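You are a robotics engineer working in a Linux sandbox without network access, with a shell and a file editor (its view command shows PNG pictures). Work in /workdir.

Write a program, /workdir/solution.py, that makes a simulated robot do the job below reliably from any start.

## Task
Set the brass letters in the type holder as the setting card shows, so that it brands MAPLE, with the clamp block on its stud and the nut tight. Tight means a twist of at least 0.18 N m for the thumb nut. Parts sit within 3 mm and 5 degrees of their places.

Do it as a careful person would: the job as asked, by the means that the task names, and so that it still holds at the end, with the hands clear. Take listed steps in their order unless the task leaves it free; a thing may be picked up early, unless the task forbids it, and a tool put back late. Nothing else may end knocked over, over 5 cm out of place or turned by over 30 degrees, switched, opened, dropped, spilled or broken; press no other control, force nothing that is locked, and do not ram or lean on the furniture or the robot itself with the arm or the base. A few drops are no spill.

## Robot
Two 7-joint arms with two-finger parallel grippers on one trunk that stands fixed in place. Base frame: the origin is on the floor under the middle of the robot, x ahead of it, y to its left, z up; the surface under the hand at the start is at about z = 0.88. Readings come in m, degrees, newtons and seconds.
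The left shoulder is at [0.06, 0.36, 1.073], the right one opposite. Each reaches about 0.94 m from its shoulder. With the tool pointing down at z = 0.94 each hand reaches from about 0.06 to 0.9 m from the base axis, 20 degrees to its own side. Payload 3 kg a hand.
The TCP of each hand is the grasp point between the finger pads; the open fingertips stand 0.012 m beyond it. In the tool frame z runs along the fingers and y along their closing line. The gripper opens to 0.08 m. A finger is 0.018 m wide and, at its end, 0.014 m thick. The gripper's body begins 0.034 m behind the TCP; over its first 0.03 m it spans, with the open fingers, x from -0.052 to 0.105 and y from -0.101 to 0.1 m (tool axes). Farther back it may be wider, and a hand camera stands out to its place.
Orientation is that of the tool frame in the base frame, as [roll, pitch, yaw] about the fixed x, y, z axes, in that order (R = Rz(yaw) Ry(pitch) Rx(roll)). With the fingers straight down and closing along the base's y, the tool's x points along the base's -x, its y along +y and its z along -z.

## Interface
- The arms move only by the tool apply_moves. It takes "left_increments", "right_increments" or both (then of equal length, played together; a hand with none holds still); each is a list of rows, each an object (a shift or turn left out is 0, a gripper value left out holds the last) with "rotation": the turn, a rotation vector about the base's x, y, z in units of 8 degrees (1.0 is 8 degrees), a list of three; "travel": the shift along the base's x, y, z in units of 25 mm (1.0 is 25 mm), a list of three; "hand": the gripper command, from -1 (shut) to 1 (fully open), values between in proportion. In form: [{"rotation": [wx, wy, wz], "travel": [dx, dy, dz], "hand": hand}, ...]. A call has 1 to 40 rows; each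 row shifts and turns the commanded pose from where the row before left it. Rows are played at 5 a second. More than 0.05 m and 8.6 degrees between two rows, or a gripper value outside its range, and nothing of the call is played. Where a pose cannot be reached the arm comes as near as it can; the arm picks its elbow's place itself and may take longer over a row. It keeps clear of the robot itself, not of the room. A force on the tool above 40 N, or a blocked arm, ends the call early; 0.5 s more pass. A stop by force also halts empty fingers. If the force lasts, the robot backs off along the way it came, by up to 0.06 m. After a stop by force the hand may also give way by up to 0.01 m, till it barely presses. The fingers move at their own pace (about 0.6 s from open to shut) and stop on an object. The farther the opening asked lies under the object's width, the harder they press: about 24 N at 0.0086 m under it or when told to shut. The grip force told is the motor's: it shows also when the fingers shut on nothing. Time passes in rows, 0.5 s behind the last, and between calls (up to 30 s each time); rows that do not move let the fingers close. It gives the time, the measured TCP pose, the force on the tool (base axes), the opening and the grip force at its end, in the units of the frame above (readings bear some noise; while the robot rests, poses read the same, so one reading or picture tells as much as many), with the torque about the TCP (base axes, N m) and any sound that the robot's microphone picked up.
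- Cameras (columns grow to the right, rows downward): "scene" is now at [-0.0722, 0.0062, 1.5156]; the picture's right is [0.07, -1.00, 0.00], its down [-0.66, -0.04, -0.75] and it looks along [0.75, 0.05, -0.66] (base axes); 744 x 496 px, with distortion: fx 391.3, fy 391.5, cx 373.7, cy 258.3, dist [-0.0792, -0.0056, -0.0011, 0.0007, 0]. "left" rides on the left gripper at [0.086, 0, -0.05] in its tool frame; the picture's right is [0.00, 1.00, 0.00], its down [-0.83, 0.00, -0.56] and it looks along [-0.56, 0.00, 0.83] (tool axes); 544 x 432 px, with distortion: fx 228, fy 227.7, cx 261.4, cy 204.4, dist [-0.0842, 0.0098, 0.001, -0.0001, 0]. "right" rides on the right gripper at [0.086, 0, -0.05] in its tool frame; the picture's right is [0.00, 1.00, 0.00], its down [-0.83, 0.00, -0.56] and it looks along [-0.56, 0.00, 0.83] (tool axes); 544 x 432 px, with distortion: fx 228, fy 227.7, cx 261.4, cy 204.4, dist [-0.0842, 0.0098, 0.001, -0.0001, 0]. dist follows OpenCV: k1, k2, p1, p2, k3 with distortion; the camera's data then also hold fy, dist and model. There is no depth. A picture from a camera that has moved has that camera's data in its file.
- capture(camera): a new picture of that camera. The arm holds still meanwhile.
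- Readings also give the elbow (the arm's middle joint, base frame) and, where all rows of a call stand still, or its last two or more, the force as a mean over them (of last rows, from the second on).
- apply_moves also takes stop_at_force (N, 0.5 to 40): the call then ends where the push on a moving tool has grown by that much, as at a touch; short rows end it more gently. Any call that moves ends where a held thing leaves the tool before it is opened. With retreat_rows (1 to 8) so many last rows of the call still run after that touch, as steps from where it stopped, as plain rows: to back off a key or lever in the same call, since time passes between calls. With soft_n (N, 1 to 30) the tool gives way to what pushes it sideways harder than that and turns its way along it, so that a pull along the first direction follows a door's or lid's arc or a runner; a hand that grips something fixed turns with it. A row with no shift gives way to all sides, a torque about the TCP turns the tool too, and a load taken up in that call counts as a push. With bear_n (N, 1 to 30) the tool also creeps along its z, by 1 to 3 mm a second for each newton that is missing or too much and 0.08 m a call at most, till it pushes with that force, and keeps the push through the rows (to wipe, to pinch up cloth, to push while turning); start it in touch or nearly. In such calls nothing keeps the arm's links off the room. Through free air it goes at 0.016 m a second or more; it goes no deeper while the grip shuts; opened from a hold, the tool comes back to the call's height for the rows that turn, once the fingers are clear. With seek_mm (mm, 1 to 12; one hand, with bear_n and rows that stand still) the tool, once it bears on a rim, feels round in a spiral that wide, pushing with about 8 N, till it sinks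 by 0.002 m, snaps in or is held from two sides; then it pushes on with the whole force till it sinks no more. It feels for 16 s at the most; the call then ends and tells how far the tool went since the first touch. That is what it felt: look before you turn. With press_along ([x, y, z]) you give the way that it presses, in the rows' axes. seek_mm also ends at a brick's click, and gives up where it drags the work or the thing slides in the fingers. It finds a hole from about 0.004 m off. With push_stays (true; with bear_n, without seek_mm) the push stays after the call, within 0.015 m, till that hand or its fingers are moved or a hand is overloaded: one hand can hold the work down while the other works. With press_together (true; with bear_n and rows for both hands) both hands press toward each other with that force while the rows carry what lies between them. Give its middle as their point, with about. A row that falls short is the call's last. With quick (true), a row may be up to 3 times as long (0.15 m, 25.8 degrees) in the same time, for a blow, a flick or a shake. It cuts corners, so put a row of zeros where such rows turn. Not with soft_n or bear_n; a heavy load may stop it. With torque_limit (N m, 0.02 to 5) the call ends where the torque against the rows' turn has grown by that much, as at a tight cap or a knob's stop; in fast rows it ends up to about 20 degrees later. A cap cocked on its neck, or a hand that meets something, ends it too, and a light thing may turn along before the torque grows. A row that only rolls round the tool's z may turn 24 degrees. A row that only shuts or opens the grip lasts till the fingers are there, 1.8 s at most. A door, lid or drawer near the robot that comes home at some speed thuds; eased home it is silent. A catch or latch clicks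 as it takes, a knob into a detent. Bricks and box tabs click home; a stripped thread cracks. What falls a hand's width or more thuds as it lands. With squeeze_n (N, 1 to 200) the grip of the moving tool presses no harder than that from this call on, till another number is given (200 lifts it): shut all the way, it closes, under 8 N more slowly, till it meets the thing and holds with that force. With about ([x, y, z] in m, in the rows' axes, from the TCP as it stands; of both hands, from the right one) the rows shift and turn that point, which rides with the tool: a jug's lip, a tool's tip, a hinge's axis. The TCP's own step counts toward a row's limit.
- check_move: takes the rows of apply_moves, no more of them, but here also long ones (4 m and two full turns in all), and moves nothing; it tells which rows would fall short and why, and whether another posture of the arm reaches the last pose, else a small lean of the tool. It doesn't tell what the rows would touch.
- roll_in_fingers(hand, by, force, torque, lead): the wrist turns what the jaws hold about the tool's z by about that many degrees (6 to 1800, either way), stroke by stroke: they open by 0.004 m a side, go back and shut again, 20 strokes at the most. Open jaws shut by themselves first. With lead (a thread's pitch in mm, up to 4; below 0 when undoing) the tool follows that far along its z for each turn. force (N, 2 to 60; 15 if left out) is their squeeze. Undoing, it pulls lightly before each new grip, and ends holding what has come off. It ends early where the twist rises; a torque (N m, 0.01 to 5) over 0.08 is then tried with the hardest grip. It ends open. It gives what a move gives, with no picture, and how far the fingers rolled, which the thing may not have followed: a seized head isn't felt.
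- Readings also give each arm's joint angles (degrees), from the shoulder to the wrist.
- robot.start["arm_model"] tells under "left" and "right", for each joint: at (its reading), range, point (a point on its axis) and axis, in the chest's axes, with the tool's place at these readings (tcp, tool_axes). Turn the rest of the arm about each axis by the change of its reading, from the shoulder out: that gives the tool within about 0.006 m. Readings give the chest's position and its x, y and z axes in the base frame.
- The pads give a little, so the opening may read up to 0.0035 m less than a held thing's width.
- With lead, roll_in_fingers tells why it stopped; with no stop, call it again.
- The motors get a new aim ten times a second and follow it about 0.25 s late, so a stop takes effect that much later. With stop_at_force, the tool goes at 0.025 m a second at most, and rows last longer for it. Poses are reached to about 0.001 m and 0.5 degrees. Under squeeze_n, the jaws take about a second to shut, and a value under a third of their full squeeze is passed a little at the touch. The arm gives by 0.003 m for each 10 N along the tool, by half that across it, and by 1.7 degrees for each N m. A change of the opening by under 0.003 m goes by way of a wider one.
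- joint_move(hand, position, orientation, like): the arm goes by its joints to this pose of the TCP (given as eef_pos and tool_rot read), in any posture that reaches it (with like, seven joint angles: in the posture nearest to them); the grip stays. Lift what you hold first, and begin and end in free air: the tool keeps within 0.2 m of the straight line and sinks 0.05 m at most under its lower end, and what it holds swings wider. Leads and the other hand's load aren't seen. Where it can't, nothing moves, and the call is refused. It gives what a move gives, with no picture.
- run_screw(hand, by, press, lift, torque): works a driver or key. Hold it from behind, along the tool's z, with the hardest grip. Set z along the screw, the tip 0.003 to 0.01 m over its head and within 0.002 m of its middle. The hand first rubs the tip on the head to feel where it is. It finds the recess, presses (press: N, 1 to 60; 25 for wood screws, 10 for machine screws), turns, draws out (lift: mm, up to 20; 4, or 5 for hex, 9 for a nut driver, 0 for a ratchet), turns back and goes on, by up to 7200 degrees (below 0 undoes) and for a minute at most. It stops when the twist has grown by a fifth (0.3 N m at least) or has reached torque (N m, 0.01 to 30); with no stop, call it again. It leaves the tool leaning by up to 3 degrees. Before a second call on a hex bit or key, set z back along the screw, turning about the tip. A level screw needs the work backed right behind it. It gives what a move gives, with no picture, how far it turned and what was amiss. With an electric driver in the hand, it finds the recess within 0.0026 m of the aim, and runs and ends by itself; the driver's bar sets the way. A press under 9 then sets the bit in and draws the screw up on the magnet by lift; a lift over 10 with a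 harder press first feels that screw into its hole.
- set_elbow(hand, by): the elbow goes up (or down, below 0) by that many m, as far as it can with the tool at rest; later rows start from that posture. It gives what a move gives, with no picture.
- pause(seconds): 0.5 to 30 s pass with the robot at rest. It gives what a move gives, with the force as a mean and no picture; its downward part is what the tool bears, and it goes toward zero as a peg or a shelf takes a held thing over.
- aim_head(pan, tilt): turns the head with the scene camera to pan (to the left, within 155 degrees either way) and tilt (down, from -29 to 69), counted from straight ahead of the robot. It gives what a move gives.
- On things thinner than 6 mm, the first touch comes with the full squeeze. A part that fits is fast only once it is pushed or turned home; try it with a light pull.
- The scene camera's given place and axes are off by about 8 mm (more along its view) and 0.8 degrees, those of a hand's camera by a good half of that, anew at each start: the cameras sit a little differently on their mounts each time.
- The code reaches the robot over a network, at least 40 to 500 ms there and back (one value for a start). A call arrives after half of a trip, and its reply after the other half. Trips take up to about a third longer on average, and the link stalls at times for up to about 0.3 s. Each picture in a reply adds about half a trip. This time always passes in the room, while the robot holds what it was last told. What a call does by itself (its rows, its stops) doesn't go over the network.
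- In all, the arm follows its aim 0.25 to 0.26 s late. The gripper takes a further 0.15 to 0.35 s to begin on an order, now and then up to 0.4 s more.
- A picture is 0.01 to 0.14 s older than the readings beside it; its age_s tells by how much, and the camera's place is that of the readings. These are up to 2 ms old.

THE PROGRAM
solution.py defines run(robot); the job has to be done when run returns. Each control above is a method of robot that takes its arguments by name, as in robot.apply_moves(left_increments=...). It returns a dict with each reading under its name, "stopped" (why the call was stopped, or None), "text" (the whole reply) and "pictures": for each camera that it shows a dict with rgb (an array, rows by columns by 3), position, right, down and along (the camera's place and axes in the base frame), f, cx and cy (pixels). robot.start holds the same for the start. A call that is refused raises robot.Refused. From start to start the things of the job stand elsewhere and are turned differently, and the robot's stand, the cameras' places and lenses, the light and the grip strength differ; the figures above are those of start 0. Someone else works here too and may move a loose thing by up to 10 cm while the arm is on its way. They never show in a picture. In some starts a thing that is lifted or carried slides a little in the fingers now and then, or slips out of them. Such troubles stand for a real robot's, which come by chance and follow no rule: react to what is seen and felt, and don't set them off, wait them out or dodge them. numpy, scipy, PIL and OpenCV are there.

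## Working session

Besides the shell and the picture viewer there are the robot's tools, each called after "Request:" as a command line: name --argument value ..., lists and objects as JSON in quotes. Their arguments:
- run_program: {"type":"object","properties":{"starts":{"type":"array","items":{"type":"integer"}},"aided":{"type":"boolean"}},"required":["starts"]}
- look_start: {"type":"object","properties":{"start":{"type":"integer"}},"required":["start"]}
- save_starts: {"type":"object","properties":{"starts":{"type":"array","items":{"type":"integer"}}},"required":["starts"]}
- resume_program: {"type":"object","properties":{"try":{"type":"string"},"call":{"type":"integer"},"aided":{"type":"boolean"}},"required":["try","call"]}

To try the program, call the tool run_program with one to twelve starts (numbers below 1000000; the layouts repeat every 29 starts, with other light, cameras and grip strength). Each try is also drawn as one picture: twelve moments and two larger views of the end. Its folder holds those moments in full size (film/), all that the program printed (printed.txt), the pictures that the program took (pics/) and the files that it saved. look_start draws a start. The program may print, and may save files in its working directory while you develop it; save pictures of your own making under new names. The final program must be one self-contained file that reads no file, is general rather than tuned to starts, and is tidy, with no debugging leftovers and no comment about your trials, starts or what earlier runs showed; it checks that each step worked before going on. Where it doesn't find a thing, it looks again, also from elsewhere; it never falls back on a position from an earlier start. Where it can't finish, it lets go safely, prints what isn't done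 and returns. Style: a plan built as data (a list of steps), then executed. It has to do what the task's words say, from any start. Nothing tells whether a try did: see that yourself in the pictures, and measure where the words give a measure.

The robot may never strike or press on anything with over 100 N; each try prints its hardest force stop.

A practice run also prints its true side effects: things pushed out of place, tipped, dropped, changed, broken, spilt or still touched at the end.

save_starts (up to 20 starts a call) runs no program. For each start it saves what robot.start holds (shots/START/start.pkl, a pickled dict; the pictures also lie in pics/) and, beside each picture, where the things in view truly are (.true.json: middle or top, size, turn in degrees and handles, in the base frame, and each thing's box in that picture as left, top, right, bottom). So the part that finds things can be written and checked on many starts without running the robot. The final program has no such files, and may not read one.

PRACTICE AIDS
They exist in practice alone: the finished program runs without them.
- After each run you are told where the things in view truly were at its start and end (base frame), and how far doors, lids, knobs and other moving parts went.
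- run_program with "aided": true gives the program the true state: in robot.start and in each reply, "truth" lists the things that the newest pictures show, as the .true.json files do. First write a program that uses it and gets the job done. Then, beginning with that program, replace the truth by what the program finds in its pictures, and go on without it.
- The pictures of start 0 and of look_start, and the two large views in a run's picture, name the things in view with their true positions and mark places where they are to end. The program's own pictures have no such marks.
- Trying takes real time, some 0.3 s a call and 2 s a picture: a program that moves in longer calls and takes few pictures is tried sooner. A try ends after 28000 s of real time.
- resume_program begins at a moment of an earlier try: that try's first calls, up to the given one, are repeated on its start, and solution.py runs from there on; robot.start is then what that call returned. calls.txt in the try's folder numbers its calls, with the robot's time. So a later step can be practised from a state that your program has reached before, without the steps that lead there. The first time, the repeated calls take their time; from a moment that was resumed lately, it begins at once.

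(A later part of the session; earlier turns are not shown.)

```bash
cd /workdir; ls; wc -l src/*.py; cat src/a_head.py src/g_job.py
```

```text
crop.py
dev
mk.sh
mont.py
pics
runs
shots
solution.py
src
start0
summ.py
tile.py
tr.sh
v
  138 src/a_head.py
  122 src/b_view.py
  393 src/c_find.py
  198 src/d_bench.py
  282 src/e_hand.py
  226 src/f_grasp.py
  496 src/g_job.py
 1855 total
"""Set the brass letters in the type holder to brand MAPLE, clamp them and tighten the thumb nut.

Lengths are in metres and angles in degrees.  Every thing has its own frame, with the origin in
the middle of its foot.  The holder's x runs from the closed end of its channel to the stud.
"""
from collections import Counter
from dataclasses import dataclass, replace
from functools import cached_property, lru_cache, partial
from itertools import chain, combinations, dropwhile, islice, product

import cv2
import numpy as np
from scipy.optimize import least_squares, minimize
from scipy.spatial.transform import Rotation

# ---------------------------------------------------------------- the things

WORD = "MAPLE"
ROW = WORD[::-1]                    # a brand prints mirrored: the last letter goes in first
TABLE = 0.88

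WIDTH = dict(A=.020, E=.016, H=.019, L=.015, M=.023, P=.017, S=.018)
DEPTH, BODY, RELIEF = .022, .025, .002
STROKES = dict(                     # the mirrored faces, as polylines in a box from -1 to 1
    A=[[(-1, -1), (0, 1), (1, -1)], [(-.65, -.3), (.65, -.3)]],
    E=[[(-1, 1), (1, 1), (1, -1), (-1, -1)], [(1, 0), (-.65, 0)]],
    H=[[(-1, 1), (-1, -1)], [(1, 1), (1, -1)], [(-1, 0), (1, 0)]],
    L=[[(1, 1), (1, -1), (-1, -1)]],
    M=[[(-1, -1), (-1, 1), (0, -.3), (1, 1), (1, -1)]],
    P=[[(1, -1), (1, 1), (-.4, 1), (-1, .65), (-1, .2), (-.4, -.1), (1, -.1)]],
    S=[[(-1, .7), (-.5, 1), (.5, 1), (1, .7), (1, .3), (-1, -.3), (-1, -.7), (-.5, -1), (.5, -1),
        (1, -.7)]])

BASE, FLOOR, RAIL = .012, .022, .034            # heights of the holder's parts
WALL, STUD, STUD_TOP = -.0725, .0535, .046      # the channel's closed end and the stud
CLAMP_HOLE = .0095                              # along the clamp block's x
COLLAR = (.009, .004)                           # the radius and the height of the collar under the nut
PITCH = 0.8                                     # of the stud's thread, in mm
SIZE = dict(holder=(.170, .072, BASE), board=(.330, .050, .008), card=(.150, .087, .002),
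            vice=(.170, .130, .022), scale=(.170, .220, .020),
            clamp=(.047, .022, .012), nut=(.026, .026, .014),
            **{letter: (width, DEPTH, BODY) for letter, width in WIDTH.items()})
HOME = dict({letter: WALL + sum(map(WIDTH.get, ROW[:index])) + WIDTH[letter] / 2
             for index, letter in enumerate(ROW)}, clamp=STUD - CLAMP_HOLE, nut=STUD)      # along the holder's x
CHANNEL = (-.080, .080, -.019, .019, BASE, RAIL)
SOLIDS = dict(                                  # boxes (x0, x1, y0, y1, z0, z1) beside the main one
    holder=[(-.080, .080, -.019, -.0115, BASE, RAIL), (-.080, .080, .0115, .019, BASE, RAIL),
            (-.080, WALL, -.019, .019, BASE, RAIL), (-.080, .080, -.019, .019, BASE, FLOOR),
            (STUD - .0025, STUD + .0025, -.0025, .0025, FLOOR, STUD_TOP)],
    card=[(-.076, .076, y, .040, 0, y + .062) for y in (-.046, -.032, -.018, -.004, .010, .024)],
    vice=[(-.042, .040, -.125, .068, 0, .080), (-.079, .076, -.105, -.022, .05, .127),
          (-.100, .100, -.145, -.120, .03, .060)])


class Mishap(Exception):
    """Something went otherwise than meant; the step is tried again from a new look."""


def heading(angle):
    return np.array([np.cos(np.radians(angle)), np.sin(np.radians(angle)), 0.])


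def bearing(vector):
    return np.degrees(np.arctan2(vector[1], vector[0]))


def wrap(angle, period=360):
    return (angle + period / 2) % period - period / 2


def span(a, b):
    """The distance between two points, seen from above."""
    return float(np.hypot(a[0] - b[0], a[1] - b[1]))


def up(height):
    return np.array([0., 0., height])


def corners(box):
    return np.array(list(product(box[0:2], box[2:4], box[4:6])), float)


@dataclass(eq=False)
class Thing:
    """A thing on the bench.  A letter whose face is not turned up is named "block"; the box round
    a part that has fallen awry is named "stray"."""
    name: str
    foot: np.ndarray
    yaw: float
    size: tuple = None
    pitch: float = 0.               # about its own y, as it may hang in the fingers
    score: float = 0.
    sight: float = 1.               # how far and how much aslant it was seen: small is good
    face: bool = False              # a block's side at its x is the one to be turned up

    def __post_init__(self):
        self.size = SIZE[self.name] if self.size is None else self.size

    @property
    def axes(self):
        c, s, _ = heading(self.yaw)
        cp, sp, _ = heading(self.pitch)
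        return np.array([[c * cp, -s, c * sp], [s * cp, c, s * sp], [-sp, 0, cp]])

    @property
    def middle(self):
        return self.to_base(up(self.size[2] / 2))

    def to_base(self, points):
        return np.asarray(points, float) @ self.axes.T + self.foot

    def to_own(self, points):
        return (np.asarray(points, float) - self.foot) @ self.axes

    def shifted(self, dx, dy, dyaw=0.):
        return replace(self, foot=self.to_base([dx, dy, 0]), yaw=self.yaw + dyaw)

    def body(self):
        """The corners of the main body, in its own frame."""
        x, y, z = self.size
        if self.name == "nut":
            return np.array([heading(a) * x / 2 + up(h) for a in range(0, 360, 20) for h in (0, z)])
        return corners((-x / 2, x / 2, -y / 2, y / 2, 0, z))

    def solids(self):
        """Convex parts, as corners in the base frame, that together hold the whole thing."""
        parts = [self.body()] + [corners(box) for box in SOLIDS.get(self.name, [])]
        if self.name in WIDTH:
            parts[0] = parts[0] * [1, 1, 1 + RELIEF / BODY]
        if self.face:
            parts[0][parts[0][:, 0] > 0, 0] += RELIEF
        return [self.to_base(part) for part in parts]


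def solids_of(things):
    return [solid for thing in things for solid in thing.solids()]


# ---------------------------------------------------------------- the job

HEAD_AIMS = ((0, 45), (30, 45), (-30, 45), (0, 60), (60, 45), (-60, 45))
SURROUNDINGS = ([(.22, .03), (-.22, .03)], [(-.3, .15), (0, .2), (.3, .15)])      # in the holder's frame, like SEARCH
SEARCH = [(x, y) for y in (.05, .15, -.03) for x in (0, .17, -.17)] + [(.3, .08), (-.3, .08), (.1, .25), (-.1, .25)]
PROOF, TWIST = .2, .32              # N m: the twist that the nut has to bear, and the most that it is given
THREAD = .0048                      # how far the nut runs down once it is started


class Job:
    """The steps of the work, and what they have found and done so far."""

    def __init__(self, robot):
        self.robot = robot
        self.arms = left, right = [Arm(robot, "left"), Arm(robot, "right")]
        left.other, right.other = right, left
        self.bench = self.planner = None
        self.leads = {}             # for each part, the places where it was last seen or may have fallen
        self.doubted = set()        # the parts that may lie otherwise than they seem
        self.wanted = None
        self.checked = set()        # the parts that were seen or felt to sit right

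    # Looking.

    def look(self, point, yaws=None, ahead=.035, height=.15, arms=None):
        """A picture of a point from the handiest of these yaws; None where no arm gets there."""
        relief, options = self.bench.relief(), []
        for arm, tilt in product(arms or [arm for arm in self.arms if arm.load] or self.planner.arms, (0, -15, -30)):
            outward = bearing(point - arm.shoulder)
            for rank, yaw in enumerate(yaws or (outward, outward - arm.sign * 60)):
                pose = arm.wound(viewpoint(point, yaw, ahead, height, tilt))
                pose = pose.at_least(pose.point[2] + relief.rise(pose.to_base(arm.shape()), .008) + .012)
                if arm.strain(pose) < 1:
                    options.append((2 * arm.strain(pose) ** 2 + .3 * rank + arm.parked - tilt / 50, arm, pose))
        for _, arm, pose in sorted(options, key=lambda option: option[0])[:4]:
            if arm.reaches([pose]):
                arm.travel(pose, self.bench)
                return arm.snap()
        return None

    def take_in(self, view):
        if view:
            self.bench.update(view)
            self.leads.update({thing.name: [thing.foot] for thing in self.bench.loose})

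    def holder_from_head(self):
        for pan, tilt in HEAD_AIMS:
            view = View(self.robot.capture(camera="scene")["pictures"]["scene"])
            holder = find_holder([view], np.array([.55, 0, 0]), .75)
            if holder:
                return holder
            self.robot.aim_head(pan=pan, tilt=tilt)
        raise Mishap("the type holder is not to be seen")

    def calibrate(self, arm):
        """Views round the holder, from which the arm's camera is put right; none if it is out of reach."""
        holder, views = self.bench.holder, []
        near, side = (holder.to_base([-arm.sign * x, y, 0]) for x, y in ((.04, 0), (.1, .04)))
        outward = bearing(near - arm.shoulder)
        arm.camera_error = np.zeros(6)
        for point, yaws, ahead, height in ((side, [holder.yaw + 90, outward], .07, .27),
                                           (near, [outward + arm.sign * 70], .035, .17),
                                           (near, [holder.yaw + 90, outward], .1, .2),
                                           (near, [outward - arm.sign * 80], .035, .17)):
            views.append(self.look(point, yaws, ahead, height, [arm]))
            if not views[-1]:
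                return []
        arm.camera_error = camera_error(views)
        for view in views:
            view.correct(arm.camera_error)
        return views

    def survey(self):
        """Find the holder, what stands round it, and the loose parts."""
        for arm in self.arms:
            arm.park()
        self.bench = Bench(self.holder_from_head())
        views = {arm: self.calibrate(arm) for arm in self.arms}
        arms, views = [arm for arm in views if views[arm]], sum(views.values(), [])
        holder = arms and find_holder(views, self.bench.holder.foot, .15)
        if not holder:
            raise Mishap("the hands' cameras do not find the type holder")
        self.bench = bench = Bench(stud_ahead(holder, views))
        for places in SURROUNDINGS:
            points = [bench.holder.to_base([x, y, 0]) for x, y in places]
            views += filter(None, [self.look(point, None, .07, .27, arms) for point in points])
            if bench.map_fixtures(views):
                break
        for view in views:
            self.take_in(view)
        self.planner = Planner(bench, arms)

    def look_at_holder(self, x):
        """Look across the channel at that x, and bring the holder's pose up to date."""
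        for height in (.16, .24):
            holder = self.bench.holder
            view = self.look(holder.to_base([x, 0, 0]), [holder.yaw + 90, holder.yaw - 90], .03, height)
            if view and self.bench.follow_holder(view, ends=True):
                return view
        for y in (0, .08):
            view = self.look(holder.to_base([0, y, 0]), None, .07, .27)
            found = view and find_holder([view], holder.foot, .15)
            if found:
                self.bench.holder = found.shifted(0, 0, 180 * (abs(wrap(found.yaw - holder.yaw)) > 90))
                break
        raise Mishap("the type holder is not where it was")

    def circle(self, point, yaw, ahead, height):
        """Views of a point from four sides, as far as the arms get there."""
        views = (self.look(point, [yaw + turn + aside for aside in (0, 25, -25)], ahead, height)
                 for turn in (0, 90, 180, 270))
        return [view for view in views if view]

    def examine(self, block):
        """Look at a block from above and from all round; gives it with its true size and its face,
        or None if it is no lying letter."""
        bench = self.bench
        above = self.look(block.foot)
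        self.take_in(above)
        block = next((t for t in bench.loose if span(t.foot, block.foot) < .014 and t.name == "block"), None)
        if not block or not above:
            return None
        views = self.circle(block.foot, block.yaw, .075, .125) + [above]
        letter = max((t for view in views for t in read_faces(view, block.foot, .009)),
                     key=lambda t: t.score, default=None)
        bench.forget(block)
        if letter and letter.score > .85:
            bench.loose.append(letter)
            return None
        block = fit_block(block.foot, views, bench.brass())
        bench.loose.append(turned_to_face(block, views) if block.score > BLOCK_SURE else block)
        return bench.loose[-1] if block.score > BLOCK_SURE else None

    def rummage(self, name, point):
        """Look from all round for a part near a point; gives it as a stray unless it lies as it was thought to."""
        bench = self.bench
        views = self.circle(point, bench.holder.yaw + 45, .07, .15)
        unsure = [t for t in bench.loose if t.name in (name, "block") and span(t.foot, point) < .08]
        if len(views) > 1:
            *pose, score = find_tumbled(name, views, point, bench.relief(*unsure, wary=False))
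            if score > STRAY_SURE:
                stray = boxed(name, *pose)
                for thing in unsure:
                    same = np.linalg.norm(thing.middle - stray.middle) < .004 and not stray.face
                    if same and (thing.name == name or thing.face):
                        return thing
                    if thing.name == name or span(thing.foot, stray.foot) < .03:
                        bench.loose.remove(thing)
                return stray
        for view in views:
            self.take_in(view)
        return None

    def search(self, name):
        """Look for a part, first where it was last; after each look, yields what may be that part or None."""
        leads, examined = self.leads.get(name, []), []

        def blocks(points, radius):
            def rank(block):
                return min(span(block.foot, point) for point in points) + block.sight / 10 - block.face / 50

            for block in sorted((t for t in self.bench.loose if t.name == "block" and name in WIDTH), key=rank):
                if rank(block) < radius and block.face:
                    yield block
                elif rank(block) < radius and all(span(block.foot, foot) > .014 for foot in examined):
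                    examined.append(block.foot)
                    yield self.examine(block)

        for point in leads:
            yield self.take_in(self.look(point, height=.19))
        for point in leads:
            yield from blocks([point], .1)
            yield self.rummage(name, point)
        for x, y in SEARCH:
            yield from blocks([self.bench.holder.foot], 1)
            yield self.take_in(self.look(self.bench.holder.to_base([x, y, 0]), height=.19))
        for foot in examined:
            yield self.rummage(name, foot)

    def locate(self, name):
        """The loose part of that name, or a block or a stray that may be it."""
        for thing in chain([None], self.search(name)):
            if thing := self.bench.named(name) or thing:
                return name in self.doubted and thing.name != "stray" and self.rummage(name, thing.foot) or thing
        raise Mishap(f"the {name} is not to be found")

    # Handling.

    def choose(self, thing, detour):
        """The move that seats a part or stands it up or, where that is awkward, brings it to a better spot."""
        bench, planner = self.bench, self.planner
        for wary in (True, False):
            relief = bench.relief(thing, wary=wary)
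            move = planner.furthering(thing, relief)
            if not move or move.grasp.cost > detour + 1:
                shift = planner.shifting(thing, relief)
                if shift and (not move or shift.grasp.cost + detour < move.grasp.cost):
                    move = shift
            if move:
                return move
        others = [t for t in bench.loose if t is not thing and (t.name in HOME or t.name == "block")]
        others.sort(key=lambda t: span(t.foot, thing.foot))
        kept_free = Thing("room", thing.foot, 0, (.2, .2, .0012))
        for count in range(1, len(others) + 1):
            if planner.takes(shifting_grasps(thing), bench.relief(thing, *others[:count], wary=False)):
                for other in others[count - 1::-1]:
                    if move := planner.shifting(other, bench.relief(other, wary=False, more=[kept_free])):
                        return move
                break
        raise Mishap(f"no hand can get at the {thing.name}")

    def confirm(self, thing, view):
        """A part as it is seen from just over it."""
        bench = self.bench
        if thing.name == "block":
            fit = fit_outline(thing, [view], bench.brass(), (4, 2))
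            if fit.score > .4 and span(fit.foot, thing.foot) < .004:
                return thing
            bench.forget(thing)
            self.take_in(view)
        else:
            self.take_in(view)
            seen = bench.named(thing.name)
            if not seen or seen is thing:
                rival = any(span(t.foot, thing.foot) < .008 and t.name not in (thing.name, "block") for t in bench.loose)
                seen = not rival and refit(thing, view, bench.grey() * (thing.name not in WIDTH))
                bench.forget(thing)
                bench.loose += [seen] * bool(seen)
            if seen and thing.name == "nut":
                seen.yaw = thing.yaw
            if seen and span(seen.foot, thing.foot) < .008 and abs(wrap(seen.yaw - thing.yaw)) < 12:
                return seen
        raise Mishap(f"the {thing.name} is not where it was")

    def pick(self, move):
        bench, arm, grasp = self.bench, move.arm, move.grasp
        self.planner.failed.append(grasp.pose)
        self.doubted.add(self.wanted)
        arm.travel(grasp.pose.moved(up(HOVER)), bench, grasp.opening)
        thing = grasp.thing if grasp.thing.name == "stray" else self.confirm(grasp.thing, arm.snap())
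        grasp = replace(grasp, thing=thing, pose=grasp.pose.carried(grasp.thing, thing))
        if bench.relief(thing, wary=False).rise(grasp.pose.to_base(hand_skin(round(grasp.opening - .002, 3))), 0) > .001:
            raise Mishap(f"there is no room for the fingers at the {thing.name}")
        clear = bench.relief(wary=False, more=[thing]).rise(grasp.pose.to_base(hand_skin(0)), .003)
        arm.go(grasp.pose.moved(up(min(HOVER, clear + .004))))
        arm.centre(grasp.pose.point)
        if arm.feel(replace(arm.pose, point=np.r_[arm.pose.point[:2], grasp.pose.point[2]]), 4, .003) > .003:
            bench.forget(thing)
            raise Mishap(f"the fingers met something on their way down to the {thing.name}")
        arm.set_fingers(0)
        bench.forget(thing)
        if not grasp.fits(arm.width):
            raise Mishap(f"the fingers did not get hold of the {thing.name}")
        self.planner.failed.pop()
        if thing.name != "stray":
            self.doubted.remove(self.wanted)
        arm.load = grasp.centred(arm.reading("eef_pos"))
        arm.lift(.03)

    def release(self, arm):
        opening, arm.load = arm.load.opening, None
        arm.set_fingers(opening)
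        arm.lift(.03)

    def put_down(self, move):
        arm = move.arm
        self.planner.spent.append(move.place)
        arm.travel(move.place.moved(up(.03)), self.bench)
        arm.go(move.place.moved(up(.01)), step=.01)
        arm.feel(move.place.moved(up(-.003)), 3, .0015)
        self.release(arm)
        self.bench.loose += [replace(move.result, face=False)] * (move.result.name != "stray")
        self.take_in(self.look(move.result.foot))
        if not any(t.name in WIDTH and span(t.foot, move.result.foot) < .02 for t in self.bench.loose):
            self.leads[move.result.name if move.result.name in HOME else self.wanted] = [move.result.foot]

    def fetch(self, name):
        """Get a part into a hand so that it can be seated, standing it up or moving it first if need be."""
        self.wanted = name
        for moves in range(8):
            move = self.choose(self.locate(name), 2.5 + 2 * moves)
            self.pick(move)
            if not move.result:
                return move
            self.put_down(move)
        raise Mishap(f"the {name} does not get ready to be set")

    def bring_over(self, move, height, short=0.):
        """Carry the held part to a height over its place, or short of it; gives the tool's pose with it seated."""
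        bench, arm, thing = self.bench, move.arm, move.arm.load.thing
        arm.travel(move.place.moved(up(height + .025)), bench)
        if not bench.follow_holder(arm.snap(), ends=False):
            raise Mishap("the type holder is not where it was")
        target = bench.place(thing.name, short)
        if thing.name == "nut":
            target.yaw = thing.yaw + move.place.yaw - arm.load.pose.yaw
        place = arm.wound(arm.load.pose.carried(thing, target))
        arm.go(place.moved(up(height)), step=.01)
        arm.centre(place.point)
        return place

    def lower(self, arm, z, slack, force, radius):
        """Let the held part down to the tool's level z, feeling round where it bears on a rim."""
        for ways in ((), (0,), (radius,), (radius,)):
            for way in ways:
                arm.press(force, way)
            if arm.pose.point[2] > z + .002:
                arm.feel(arm.pose.moved(up(z - arm.pose.point[2])), 4)
            if arm.reading("eef_pos")[2] < z + slack:
                return
        raise Mishap(f"the {arm.load.thing.name} does not go in")

    def unseat(self, name, seen):
        """Count a part as loose again, as it was seen or with its place as a lead."""
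        self.bench.seated.remove(name)
        self.leads[name] = [self.bench.place(name).foot]
        self.bench.loose += [seen] * bool(seen)
        self.checked.discard(name)
        self.doubted.add(name)
        raise Mishap(f"the {name} does not sit right")

    def check_row(self):
        """Read the letters in the holder, of which one that was read before may be hidden now.
        Where one is off, the last counts as loose: setting it again pushes the whole row home."""
        bench = self.bench
        view = self.look_at_holder(np.mean([0] + [HOME[name] for name in bench.seated]))
        row = {name: refit(bench.place(name), view) for name in bench.seated}
        if not all(bench.at_home(seen, .0025) if seen else name in self.checked for name, seen in row.items()):
            self.unseat(*row.popitem())
        self.checked.update(row)

    def set_letter(self, name):
        move = self.fetch(name)
        arm = move.arm
        place = self.bring_over(move, RAIL - FLOOR + .004, RUN_IN)
        self.lower(arm, place.point[2] - .001, .006, 8, 4)
        arm.lift(.0005)
        along = self.bench.holder.axes[:, 0]
        for force in (3.5, 5, 7):
            to_go = (arm.pose.point - place.point) @ along + RUN_IN + .002
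            if arm.feel(arm.pose.moved(-to_go * along), force, .0006) < .0023:
                break
        self.bench.seated.append(name)
        self.release(arm)

    def set_clamp(self):
        move = self.fetch("clamp")
        place = self.bring_over(move, BODY + RELIEF + .003)
        self.lower(move.arm, place.point[2] + .007, .003, 6, 4)
        self.bench.seated.append("clamp")
        self.release(move.arm)

    def check_clamp(self):
        bench = self.bench
        for x in (HOME["clamp"], HOME["clamp"] - .025):
            view = self.look_at_holder(x)
            clamp = fit_outline(bench.place("clamp"), [view], solids_of(map(bench.place, ROW)), (4, 2))
            if clamp.score > .3 and bench.at_home(clamp, .003):
                return self.checked.add("clamp")
        self.unseat("clamp", None)

    def set_nut(self):
        """Give the nut a first turn on the stud, and pull lightly to see that it has taken the thread."""
        move = self.fetch("nut")
        arm, load = move.arm, move.arm.load
        place = self.bring_over(move, STUD_TOP - RAIL + .005)
        self.lower(arm, place.point[2] + .001, .008, 5, 3)
        if arm.reading("eef_pos")[2] < place.point[2] + .0025:
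            self.let_go(arm)
            move = self.choose(replace(self.locate("nut"), name="stray", face=True), 99)
            self.pick(move)
            self.put_down(move)
            raise Mishap("the nut was upside down")
        self.bench.seated.append("nut")
        arm.roll(360, PROOF)
        arm.set_fingers(0)
        if not load.fits(arm.width):
            self.unseat("nut", None)
        if not arm.feel(arm.pose.moved(up(.008)), 2.5, .001) and load.fits(arm.width):
            arm.load = load
            self.unseat("nut", None)
        arm.set_fingers(load.opening)
        arm.lift(.03)

    def tighten(self):
        """Run the nut down till it bears the twist twice, give it more, and feel how high it stands."""
        nut = self.bench.place("nut")
        arm = min(self.planner.arms, key=lambda a: a.parked)
        pose = replace(grasp_of(nut, 0, higher=.001).pose, yaw=bearing(nut.foot - arm.shoulder))

        def roll(angle, torque, higher=0.):
            arm.go(pose.moved(up(higher)))
            arm.centre(nut.foot)
            return arm.roll(angle, torque)

        arm.travel(pose.moved(up(THREAD)), self.bench, .038)
        if not any(roll(720, PROOF, max(0., THREAD - turns * PITCH / 1000)) and roll(240, PROOF)
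                   for turns in range(0, 12, 2)):
            raise Mishap("the nut does not get tight")
        for _ in range(3):
            roll(120, TWIST)
        arm.lift(.02)
        arm.set_fingers(0)
        down = replace(pose, point=nut.foot + up(nut.size[2] + TIP))
        arm.feel(down.moved(up(-.004)), 3, .001)
        proud = arm.reading("eef_pos")[2] - down.point[2]
        arm.lift(.03)
        if abs(proud) > .002:
            raise Mishap("the nut is not down on the clamp block")
        self.checked.add("nut")

    def let_go(self, arm):
        """Put down what a hand still holds, or note where it may have fallen; then rise."""
        load = arm.load
        if load and load.fits(arm.width):
            arm.lift(.03)
            relief = self.bench.relief()
            moves = self.planner.setting_down(arm, load, load.pose.tilt, relief)
            self.put_down(next(self.planner.reached(moves), Move(arm, load, load.pose, 0, load.thing)))
        elif load:
            way = np.linspace(arm.pose.point, arm.origin, 1 + round(span(arm.pose.point, arm.origin) / .1))
            self.leads[load.thing.name if load.thing.name in HOME else self.wanted] = list(way)
            self.doubted.add(self.wanted)
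            arm.load = None
        elif not arm.parked and arm.pose.point[2] < TABLE + .07:
            arm.set_fingers(min(WIDE, arm.width + .008))
            arm.lift(.03)

    def recover(self):
        """Free the hands after a hitch, and see how the holder and the row in it stand."""
        for arm in self.arms:
            self.let_go(arm)
        if self.planner and "clamp" in self.bench.seated:
            self.look_at_holder(0)
        elif self.planner:
            self.check_row()

    def stuck(self):
        """Whether a hand cannot get rid of its load, or keeps running into something."""
        return any(arm.load or arm.knocks > 2 for arm in self.arms)

    def withdraw(self):
        for arm in self.arms:
            self.let_go(arm)
            arm.park()


# ---------------------------------------------------------------- the plan

@dataclass(frozen=True)
class Step:
    aim: str
    do: callable
    done: callable
    tries: int = 8


def seated(name):
    return lambda job: name in job.bench.seated


def checked(name):
    return lambda job: name in job.checked


PLAN = [Step("find the holder and the parts", Job.survey, lambda job: job.planner, 3),
        *(step for letter in ROW for step in (
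            Step(f"set the letter {letter}", partial(Job.set_letter, name=letter), seated(letter)),
            Step(f"check the letter {letter}", Job.check_row, checked(letter)))),
        Step("put the clamp block on its stud", Job.set_clamp, seated("clamp")),
        Step("check the clamp block", Job.check_clamp, checked("clamp")),
        Step("start the nut on the stud", Job.set_nut, seated("nut")),
        Step("tighten the nut", Job.tighten, checked("nut"), 4)]


def attempt(robot, action, *arguments):
    """Whether an action went through; says what stood in its way if not."""
    try:
        action(*arguments)
    except (Mishap, robot.Refused) as trouble:
        print(f"Hitch: {trouble}.")
        return False
    return True


def run(robot):
    job, tries = Job(robot), Counter()
    while steps := list(dropwhile(lambda step: step.done(job), PLAN)):
        tries[steps[0]] += 1
        if tries[steps[0]] > steps[0].tries or job.stuck():
            break
        if not attempt(robot, steps[0].do, job):
            any(attempt(robot, job.recover) for _ in range(3))
    any(attempt(robot, job.withdraw) for _ in range(3))
    print("Not done: " + "; ".join(step.aim for step in steps) + "." if steps else "Done.")
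```

```bash
cd /workdir; cat src/d_bench.py src/e_hand.py
```

```text
# ---------------------------------------------------------------- what is known of the bench

MARGINS = (.008, .005, .003, .0015, .0005)      # grades of sideways clearance
CLOSE = .2                                      # the sight of a close look


class Relief:
    """The heights of things over the bench top, on a millimetre grid."""
    HALF = 520

    def __init__(self, centre, things):
        self.corner = centre[:2] - self.HALF * .001
        self.heights = np.zeros((2 * self.HALF, 2 * self.HALF), np.float32)
        self.grown = {0: self.heights}
        for solid in sorted(solids_of(things), key=lambda s: s[:, 2].max()):
            ring = cv2.convexHull(np.int32((solid[:, :2] - self.corner) * 16000))
            cv2.fillConvexPoly(self.heights, ring, float(solid[:, 2].max() - TABLE), shift=4)

    def cells(self, points):
        cell = np.clip(np.rint((points[..., :2] - self.corner) * 1000).astype(int), 0, 2 * self.HALF - 1)
        return cell[..., 1], cell[..., 0]

    def top(self, points, margin=0.):
        """The highest level within a margin of each point."""
        radius = int(margin * 1000)
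        if radius not in self.grown:
            self.grown[radius] = cv2.dilate(self.heights, disc(radius))
        return TABLE + self.grown[radius][self.cells(points)]

    def rise(self, points, margin):
        """How far a cloud of points (the last axis but one) has to rise to be clear."""
        return (self.top(points, margin) - points[..., 2]).max(-1)

    def clearance(self, points):
        """The widest of the margins that a cloud of points keeps; 0 where it touches something."""
        best = np.zeros(points.shape[:-2])
        for margin in MARGINS[::-1]:
            best = np.where(self.rise(points, margin) < -.0012, margin, best)
        return best


class Bench:
    """The holder, the things that are to be left alone, and the loose parts as last seen."""

    def __init__(self, holder):
        self.holder = holder
        self.fixtures = []
        self.loose = []
        self.seated = []            # the names of the parts in the holder
        self.bare = np.zeros((1, 1), np.float32)
        self.ground = np.zeros((1, 1, 3))

    def place(self, name, short=0.):
        """A part as it sits in the holder, at its place or that far short of it."""
        foot = self.holder.to_base([HOME[name] + short, 0, RAIL if name == "nut" else FLOOR])
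        return Thing(name, foot, self.holder.yaw)

    def standing(self):
        return [self.holder] + self.fixtures + [self.place(name) for name in self.seated]

    def relief(self, *but, wary=True, more=()):
        """All but some loose parts.  Wary, it takes the back of the bench to be full of other work."""
        things = self.standing() + [t for t in self.loose if all(span(t.foot, b.foot) > .008 for b in but)]
        board = next((t for t in self.fixtures if t.name == "board"), self.holder.shifted(0, .115))
        back = [Thing("back", board.to_base([0, start + .2, 0]), board.yaw, (1., .4, height))
                for start, height in ((.075, .012), (.22, .1))]
        return Relief(self.holder.foot, things + back * wary + list(more))

    def named(self, name):
        return next((thing for thing in self.loose if thing.name == name), None)

    def forget(self, thing):
        self.loose = [t for t in self.loose if span(t.foot, thing.foot) > .008 and not t.name == thing.name != "block"]

    def at_home(self, thing, slack):
        """Whether a part is at its place in the holder."""
        x, y, _ = self.holder.to_own(thing.foot)
        return max(abs(x - HOME[thing.name]), abs(y)) < slack and abs(wrap(thing.yaw - self.holder.yaw)) < 5

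    def brass(self, but=None):
        """The solids that look like brass in a picture."""
        things = [t for t in self.standing()[1:] + self.loose
                  if t is not but and (t.name == "card" or t.name in WIDTH)]
        return [self.holder.to_base(corners(CHANNEL))] + solids_of(things)

    def grey(self):
        """The solids that could pass for the clamp block or the nut."""
        return solids_of(t for t in self.standing() if t.name != "board")

    def follow_holder(self, view, ends):
        """Fit the holder anew, lengthwise too if the view shows its ends; tells whether it is there."""
        fit = self.holder
        if ends:
            bases = [fit_outline(replace(fit, name="base").shifted(x, 0), [view]) for x in (0, -.01, .01, -.02, .02)]
            fit = replace(max(bases, key=lambda t: t.score), name="holder")
        fit = fit_outline(fit, [view], solids_of([*map(self.place, self.seated), *self.loose]),
                          vary=lambda holder, dy, dyaw: holder.shifted(0, dy, dyaw), steps=(.0006, .4))
        if fit.score > .45:
            self.holder = fit
        return fit.score > .45

    def map_fixtures(self, views):
        """Find the large things round the holder; tells whether all are found."""
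        found = [find_fixture(name, views, self.holder) for name in ("board", "card", "vice", "scale")]
        self.fixtures = [thing for thing in found if thing]
        self.ground = lattice(self.holder.foot, self.holder.yaw, .4, .3, .002)
        self.bare = np.zeros(self.ground.shape[:2], np.float32)
        return all(found)

    def feet(self, view, point, height, relief):
        """Where a thing can stand if the view shows this point of it, that high over its foot."""
        feet = []
        for level in TABLE + np.array([0, SIZE["board"][2], BASE]):
            foot = view.through(point, level + height) - up(height)
            if (abs(relief.top(lattice(foot, 0, .006, .006, .006)) - level) < .001).any():
                feet.append(foot)
        return feet

    def spot(self, view):
        """The loose parts that a view shows."""
        relief = Relief(self.holder.foot, self.standing())
        known = [self.holder.to_base(corners(CHANNEL))] + solids_of(
            t for t in self.standing()[1:] if t.name != "board")

        def rests(thing):
            under = relief.top(lattice(thing.foot, thing.yaw, .005, .005, .005))
            return max(abs(under[1, 1] - thing.foot[2]), under.max() - thing.foot[2]) < .001

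        def best(tries, least):
            return max((t for t in tries if t.score > least and rests(t)), key=lambda t: t.score, default=None)

        found, brass = [], view.cue("brass", known)
        for point in brass_spots(view, known):
            if all(span(point, thing.middle) > .015 for thing in found):
                letter = best((letter for foot in self.feet(view, point, .018, relief)
                               for letter in read_faces(view, foot, .009)
                               if stands_out(letter, view, brass)), LETTER_SURE)
                found += [letter] if letter else []
        known += solids_of(found)
        for point in brass_spots(view, known):
            if all(span(point, thing.middle) > .015 for thing in found):
                block = best((fit_block(foot, [view], known) for foot in self.feet(view, point, .012, relief)),
                             BLOCK_SURE)
                found += [block] if block and view.shows(block) else []
        for name in ("clamp", "nut"):
            if name not in self.seated:
                height = SIZE[name][2]
                part = best((fit_part(replace(rough, foot=foot), view, self.grey())
                             for rough in patches(name, [view], view.origin, .3, 3, self.grey())
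                             for foot in self.feet(view, rough.foot + up(height), height, relief)), PART_SURE)
                found += [part] if part and view.shows(part) else []
        return [thing for thing in found if thing.name not in self.seated and thing.sight < .55]

    def gone(self, thing, view):
        """Whether the view shows the place of a loose part, and nothing of its colour there."""
        top = lattice(thing.foot + up(thing.size[2]), thing.yaw, .009, .009, .0015)
        cover = [solid for t in self.standing()[1:] if t.name != "board" for solid in t.solids()]
        colour = view.sample(view.cue(CUE[thing.name], cover), top)
        return view.sight(thing.middle) < .55 and np.isfinite(colour).all() and colour.mean() < .25

    def update(self, view):
        """Take in what a view shows; a poorer sight of an unmoved part does not replace a better one."""
        def newer(new, old):
            if (new.name == "block") != (old.name == "block"):
                return old.name == "block" or new.sight < min(CLOSE, old.sight + .02)
            return new.sight < max(old.sight, CLOSE) or span(new.foot, old.foot) > .02 * new.sight

        self.loose = [thing for thing in self.loose if not self.gone(thing, view)]
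        for new in self.spot(view):
            rivals = [old for old in self.loose
                      if span(old.foot, new.foot) < .014 or old.name == new.name != "block"]
            if all(newer(new, old) for old in rivals):
                self.loose = [thing for thing in self.loose if thing not in rivals] + [new]
        self.bare = np.fmax(self.bare, view.sample(view.cues["bare"], self.ground))

    def inside(self, points):
        """How far points lie within the ring of the things that stand on the bench, and so from its edges."""
        footprints = np.vstack([t.to_base(t.body()) for t in [self.holder] + self.fixtures])
        ring = cv2.convexHull(np.float32(footprints[:, :2]))
        return np.array([cv2.pointPolygonTest(ring, tuple(point[:2]), True) for point in points])

    def hazard(self, points, relief):
        """How bad it is to let a part fall over each of these points; 0 over the clear bench top."""
        under = relief.top(points, .008) - TABLE
        return np.maximum((under > .01) * (1 + 20 * under), 2 * ramp(self.inside(points), .01, -.03))

    def free_spots(self, relief):
        """Bare places among the things that stand on the bench and along the board, and the room round each."""
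        free = (cv2.blur(self.bare, (3, 3)) > .4) & (relief.top(self.ground) < TABLE + .001)
        rooms = cv2.distanceTransform(np.uint8(free), cv2.DIST_L2, 5)[::6, ::6].ravel() * .002
        points = self.ground[::6, ::6].reshape(-1, 3)
        for board in (thing for thing in self.fixtures if thing.name == "board"):
            line = board.to_base([[x, 0, board.size[2]] for x in np.arange(-.132, .133, .012)])
            clear = [room * (relief.top(line, room) < line[:, 2] + .001) for room in (.026, .036)]
            points, rooms = np.vstack([points, line]), np.r_[rooms, np.max(clear, 0)]
        good = (rooms > .021) & (self.inside(points) > .008)
        return points[good], rooms[good]

# ---------------------------------------------------------------- the hand and the arm

HAND = [(-.023, .023, -.103, .103, -.064, -.032), (-.033, .033, -.103, .103, -.100, -.060),
        (-.055, -.020, -.023, .023, -.100, -.046), (.067, .108, -.024, .024, -.090, -.039),
        (.020, .080, -.020, .020, -.110, -.070), (-.052, .052, -.052, .052, -.200, -.100)]
LENS = np.array([.086, 0, -.05])    # the hand's camera in the tool's frame
PAD, TIP = .0035, .012              # the middle of the pads and the fingertips, along the tool's z
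WIDE, SQUEEZE = .08, 40
HIGH = .2                           # over everything that stands at the front of the bench


def finger_boxes(opening):
    return [(-half, half, *sorted((side * opening / 2, side * (opening / 2 + thick))), z0, z1)
            for side in (-1, 1) for half, thick, z0, z1 in
            ((.009, .0145, -.005, .012), (.010, .020, -.015, -.005), (.011, .027, -.034, -.015))]


def finger_solids(opening):
    """What of the hand shows in its own camera, in the tool's frame."""
    palm = (-.020, .021, -.100, .100, -.050, -.034)
    return [corners(box) for box in finger_boxes(opening) + [palm]]


def skin(box, step):
    """Points all over the faces of a box."""
    low, high = np.array(box[0::2]), np.array(box[1::2])
    grid = np.array(list(product(*(np.linspace(a, b, 2 + int((b - a) / step)) for a, b in zip(low, high)))))
    return grid[(np.isclose(grid, low) | np.isclose(grid, high)).any(1)]


@lru_cache(None)
def hand_skin(opening, fingers=True):
    return np.vstack([skin(box, .012) for box in HAND] + [skin(box, .005) for box in finger_boxes(opening) * fingers])


@dataclass
class Pose:
    """A pose of the tool with a level closing line.  At yaw 0 the fingers close along the base's y
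    and the camera is on the robot's side; a tilt about the closing line lifts the camera."""
    point: np.ndarray
    yaw: float
    tilt: float = 0.

    @property
    def axes(self):
        (c, s, _), (ct, st, _) = heading(self.yaw), heading(self.tilt)
        return np.array([[-c * ct, -s, -c * st], [-s * ct, c, -s * st], [st, 0, -ct]])

    def to_base(self, points):
        return points @ self.axes.T + self.point

    def to_own(self, points):
        return (points - self.point) @ self.axes

    def moved(self, shift):
        return replace(self, point=self.point + shift)

    def at_least(self, z):
        return self.moved(up(max(0., z - self.point[2])))

    def toward(self, other, share):
        return Pose(*(a + (b - a) * share for a, b in
                      ((self.point, other.point), (self.yaw, other.yaw), (self.tilt, other.tilt))))

    def carried(self, start, end):
        """This pose as it goes along with a thing that moves from one place to another."""
        return Pose(end.to_base(start.to_own(self.point)), self.yaw + wrap(end.yaw - start.yaw), self.tilt)


def viewpoint(point, yaw, ahead, height, tilt):
    """The pose that puts the hand's camera so high over the bench and that far short of a point,
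    or farther where the tilt makes it look ahead."""
    ahead -= height * np.tan(np.radians(tilt))
    pose = Pose(np.r_[point[:2], TABLE + height] - ahead * heading(yaw), yaw, tilt)
    return pose.moved(-pose.axes @ LENS)


def between(start, end, step, angle):
    """Even steps from one pose to another, the last pose included."""
    count = max(1, np.linalg.norm(end.point - start.point) / step,
                np.hypot(end.yaw - start.yaw, end.tilt - start.tilt) / angle)
    return [start.toward(end, share) for share in np.linspace(0, 1, int(np.ceil(count)) + 1)[1:]]


class Arm:
    """One arm.  `pose` is where its next move counts from, `origin` where its last one began, and `load`
    the grasp of what it holds."""

    def __init__(self, robot, side):
        self.robot, self.side, self.sign = robot, side, 1 if side == "left" else -1
        self.reply = robot.start
        self.shoulder = np.add(robot.start["chest position"], robot.start["arm_model"][side]["point"][1])
        view = View(robot.start["pictures"][side])
        self.lever = (view.origin - self.reading("eef_pos")) @ view.axes
        self.camera_error, self.other = np.zeros(6), None
        self.opening, self.load, self.parked, self.knocks = WIDE, None, False, 0
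        self.take_measured()
        self.origin = self.pose.point

    def reading(self, name):
        return np.array(self.reply[f"{self.side}_{name}"], float)

    @property
    def width(self):
        return float(self.reading("gripper_width"))

    def measured(self):
        point = self.reading("eef_pos")
        axes = Rotation.from_euler("xyz", self.reading("tool_rot"), degrees=True).as_matrix()
        wound = bearing(point - self.shoulder) + self.sign * self.reading("joint angles")[6]
        yaw = wound + wrap(bearing(axes[:, 1]) - 90 - wound)
        return Pose(point, yaw, np.degrees(np.arctan2(axes[2, 0], -axes[2, 2]))), axes

    def take_measured(self):
        """After a stop the robot counts on from where it is."""
        self.pose, self.axes = self.measured()

    # What the arm can reach.

    def wound(self, pose):
        """The same pose, with its yaw counted within the turn that the wrist allows."""
        middle = bearing(pose.point - self.shoulder) - self.sign * 45
        return replace(pose, yaw=middle + wrap(pose.yaw - middle))

    def wrist(self, pose):
        along = pose.axes[:, 2]
        inward = np.cross(heading(bearing(pose.point - self.shoulder) + 90), along)
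        return pose.point - .207 * along + .088 * inward / np.linalg.norm(inward)

    def strain(self, pose):
        """0 for an easy pose, 1 at the edge of the arm's reach or of the shoulder's or the wrist's turn."""
        wrist = self.wrist(pose) - self.shoulder
        distance, across = np.linalg.norm(wrist), -self.sign * bearing(wrist)
        winding = abs(wrap(pose.yaw - bearing(pose.point - self.shoulder) + self.sign * 45))
        return max(0., (distance - .63) / .08, (.34 - distance) / .1, (across - 40) / 22, (winding - 125) / 32)

    def rows(self, poses, step, angle):
        rows, last, axes = [], self.pose, self.axes
        for goal in poses:
            for pose in between(last, goal, step, angle):
                turn = Rotation.from_matrix(pose.axes @ axes.T).as_rotvec(degrees=True)
                rows.append(dict(travel=((pose.point - last.point) / .025).tolist(), rotation=(turn / 8).tolist()))
                last, axes = pose, pose.axes
        return rows

    def reaches(self, poses):
        self.other.park()
        try:
            reply = self.robot.check_move(**{self.side + "_increments": self.rows(poses, .2, 45)})
        except self.robot.Refused:
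            return False
        return "fall short" not in reply["text"]

    # Moves.

    def play(self, rows, **options):
        """Play rows; tells why the robot stopped, if it did."""
        for first in range(0, len(rows), 40):
            self.reply = self.robot.apply_moves(**{self.side + "_increments": rows[first:first + 40]}, **options)
            if self.reply["stopped"] or "out of reach" in self.reply["text"]:
                self.take_measured()
                self.knocks += "passed its limit" in self.reply["text"]
                return self.reply["stopped"] or "a pose was out of reach"
        return None

    def attempt(self, poses, step, opening=None, **options):
        rows = self.rows(poses, step, 7.5) + [{}, {}]
        if opening is not None:
            self.opening, rows[0]["hand"] = opening, opening / WIDE * 2 - 1
        self.parked, self.origin = False, self.pose.point
        stopped = self.play(rows, **options)
        if not stopped:
            error = self.reading("eef_pos") - poses[-1].point
            self.pose = poses[-1].moved(error / 2)          # about half of such an error stays from move to move
            self.axes = self.pose.axes
            if np.linalg.norm(error) > .012:
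                self.take_measured()
                stopped = "it did not get where it was sent"
        if self.load and not self.load.fits(self.width):
            raise Mishap(f"the {self.load.thing.name} has left the fingers")
        return stopped

    def go(self, *poses, step=.03, opening=None):
        stopped = self.attempt(poses, step, opening)
        if stopped:
            raise Mishap(f"the {self.side} arm stopped: {stopped}")

    def feel(self, pose, force, step=.002):
        """Move slowly to a pose or to the first touch; tells how far from the pose that came."""
        touched = self.attempt([pose], step, stop_at_force=force)
        return float(np.linalg.norm(self.reading("eef_pos") - pose.point)) if touched else 0.

    def press(self, force, radius):
        """Press down; with a radius, feel round that far for the opening that the held part belongs in."""
        self.play([{}] * 8, bear_n=force, **dict(seek_mm=radius) if radius else {})
        self.take_measured()

    def roll(self, angle, torque):
        """Screw down the nut between the fingers, which end open; tells whether the twist was reached."""
        self.load = None
        self.reply = self.robot.roll_in_fingers(hand=self.side, by=angle, force=SQUEEZE, torque=torque, lead=PITCH)
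        self.take_measured()
        self.opening, stopped = self.width, self.reply["stopped"]
        if stopped and "torque asked for" not in stopped:
            raise Mishap(f"the turning stopped: {stopped}")
        return bool(stopped)

    def centre(self, point):
        """Take out what the joints' friction leaves of a sideways error."""
        for _ in range(3):
            error = (point - self.reading("eef_pos")) * [1, 1, 0]
            if np.linalg.norm(error) < .0004:
                break
            self.go(self.pose.moved(.8 * error))

    def lift(self, height, step=.01):
        self.go(self.pose.moved(up(height)), step=step)

    def set_fingers(self, opening):
        self.opening = opening
        self.play([dict(hand=opening / WIDE * 2 - 1), {}, {}], squeeze_n=SQUEEZE)

    def shape(self, load=None, opening=None):
        """Points all over the hand and what it holds, in the tool's frame."""
        load = load or self.load
        if load:
            return np.vstack([hand_skin(round(load.width, 3)), load.skin()])
        return hand_skin(round(max(self.opening, opening or 0), 3))

    def route(self, goal, aside, relief, shape, step):
        """The way to a pose that swings so far aside and goes no higher than the things on it call for."""
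        line = goal.point - self.pose.point
        bends = [self.pose.moved(.15 * line + aside), goal.moved(aside - .15 * line)] * bool(aside.any())
        keys = [self.pose, *bends, goal]
        poses = [self.pose] + [pose for a, b in zip(keys, keys[1:]) for pose in between(a, b, .45 * step, 3.6)]
        needed = np.array([pose.point[2] + max(0., relief.rise(pose.to_base(shape), .008) + .01) for pose in poses])
        if self.parked:
            needed = np.maximum(needed, [TABLE + min(HIGH, span(pose.point, goal.point)) for pose in poses])
        apart = abs(np.arange(len(poses)) - np.arange(len(poses))[:, None])
        heights = (needed - .45 * step * np.maximum(apart - 2, 0)).max(1)
        poses = [pose.at_least(z) for pose, z in zip(poses, heights)]
        return poses[:-1:2] + [poses[-1], goal]

    def travel(self, goal, bench, opening=None):
        """Go to a pose by an easy way; a part is carried over the clear bench top rather than over things."""
        self.other.park()
        relief, shape, step = bench.relief(), self.shape(opening=opening), .02 if self.load else .03

        def cost(poses):
            points = np.array([pose.point for pose in [self.pose] + poses])
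            weights = 1 + 3 * bench.hazard(points[1:], relief) * bool(self.load)
            strain = max(map(self.strain, poses))
            return np.linalg.norm(np.diff(points, axis=0), axis=1) @ weights + max(0., strain - .8)

        asides = [np.zeros(3)] + [size * heading(angle) for size in (.06, .13) for angle in range(0, 360, 45)]
        routes = [self.route(goal, asides[0], relief, shape, step)]
        if self.load or max(map(self.strain, routes[0])) > .8:
            routes += [self.route(goal, aside, relief, shape, step) for aside in asides[1:]]
        routes.sort(key=cost)
        first, *rest = next((poses for poses in routes[:5] if self.reaches(poses[:-2:len(poses) // 12 + 1] + poses[-2:])),
                            routes[0])
        if first.point[2] > self.pose.point[2] + .001:
            self.go(first, step=.015)
        self.go(*rest, step=step * 1.3, opening=opening)

    def park(self):
        if not self.parked:
            rest = Pose(np.array([.30, self.sign * .58, TABLE + .29]), 0.)
            self.go(self.pose.at_least(TABLE + HIGH), rest)
            self.parked = True

    def snap(self, show_load=False):
        """A picture from the hand, with the camera's place put right."""
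        picture = self.robot.capture(camera=self.side)["pictures"][self.side]
        pose, _ = self.measured()
        hidden = finger_solids(self.width) + ([self.load.skin()] if self.load and not show_load else [])
        view = View(picture, [pose.to_base(solid) for solid in hidden])
        view.origin = pose.point + view.axes @ self.lever
        view.correct(self.camera_error)
        return view
```

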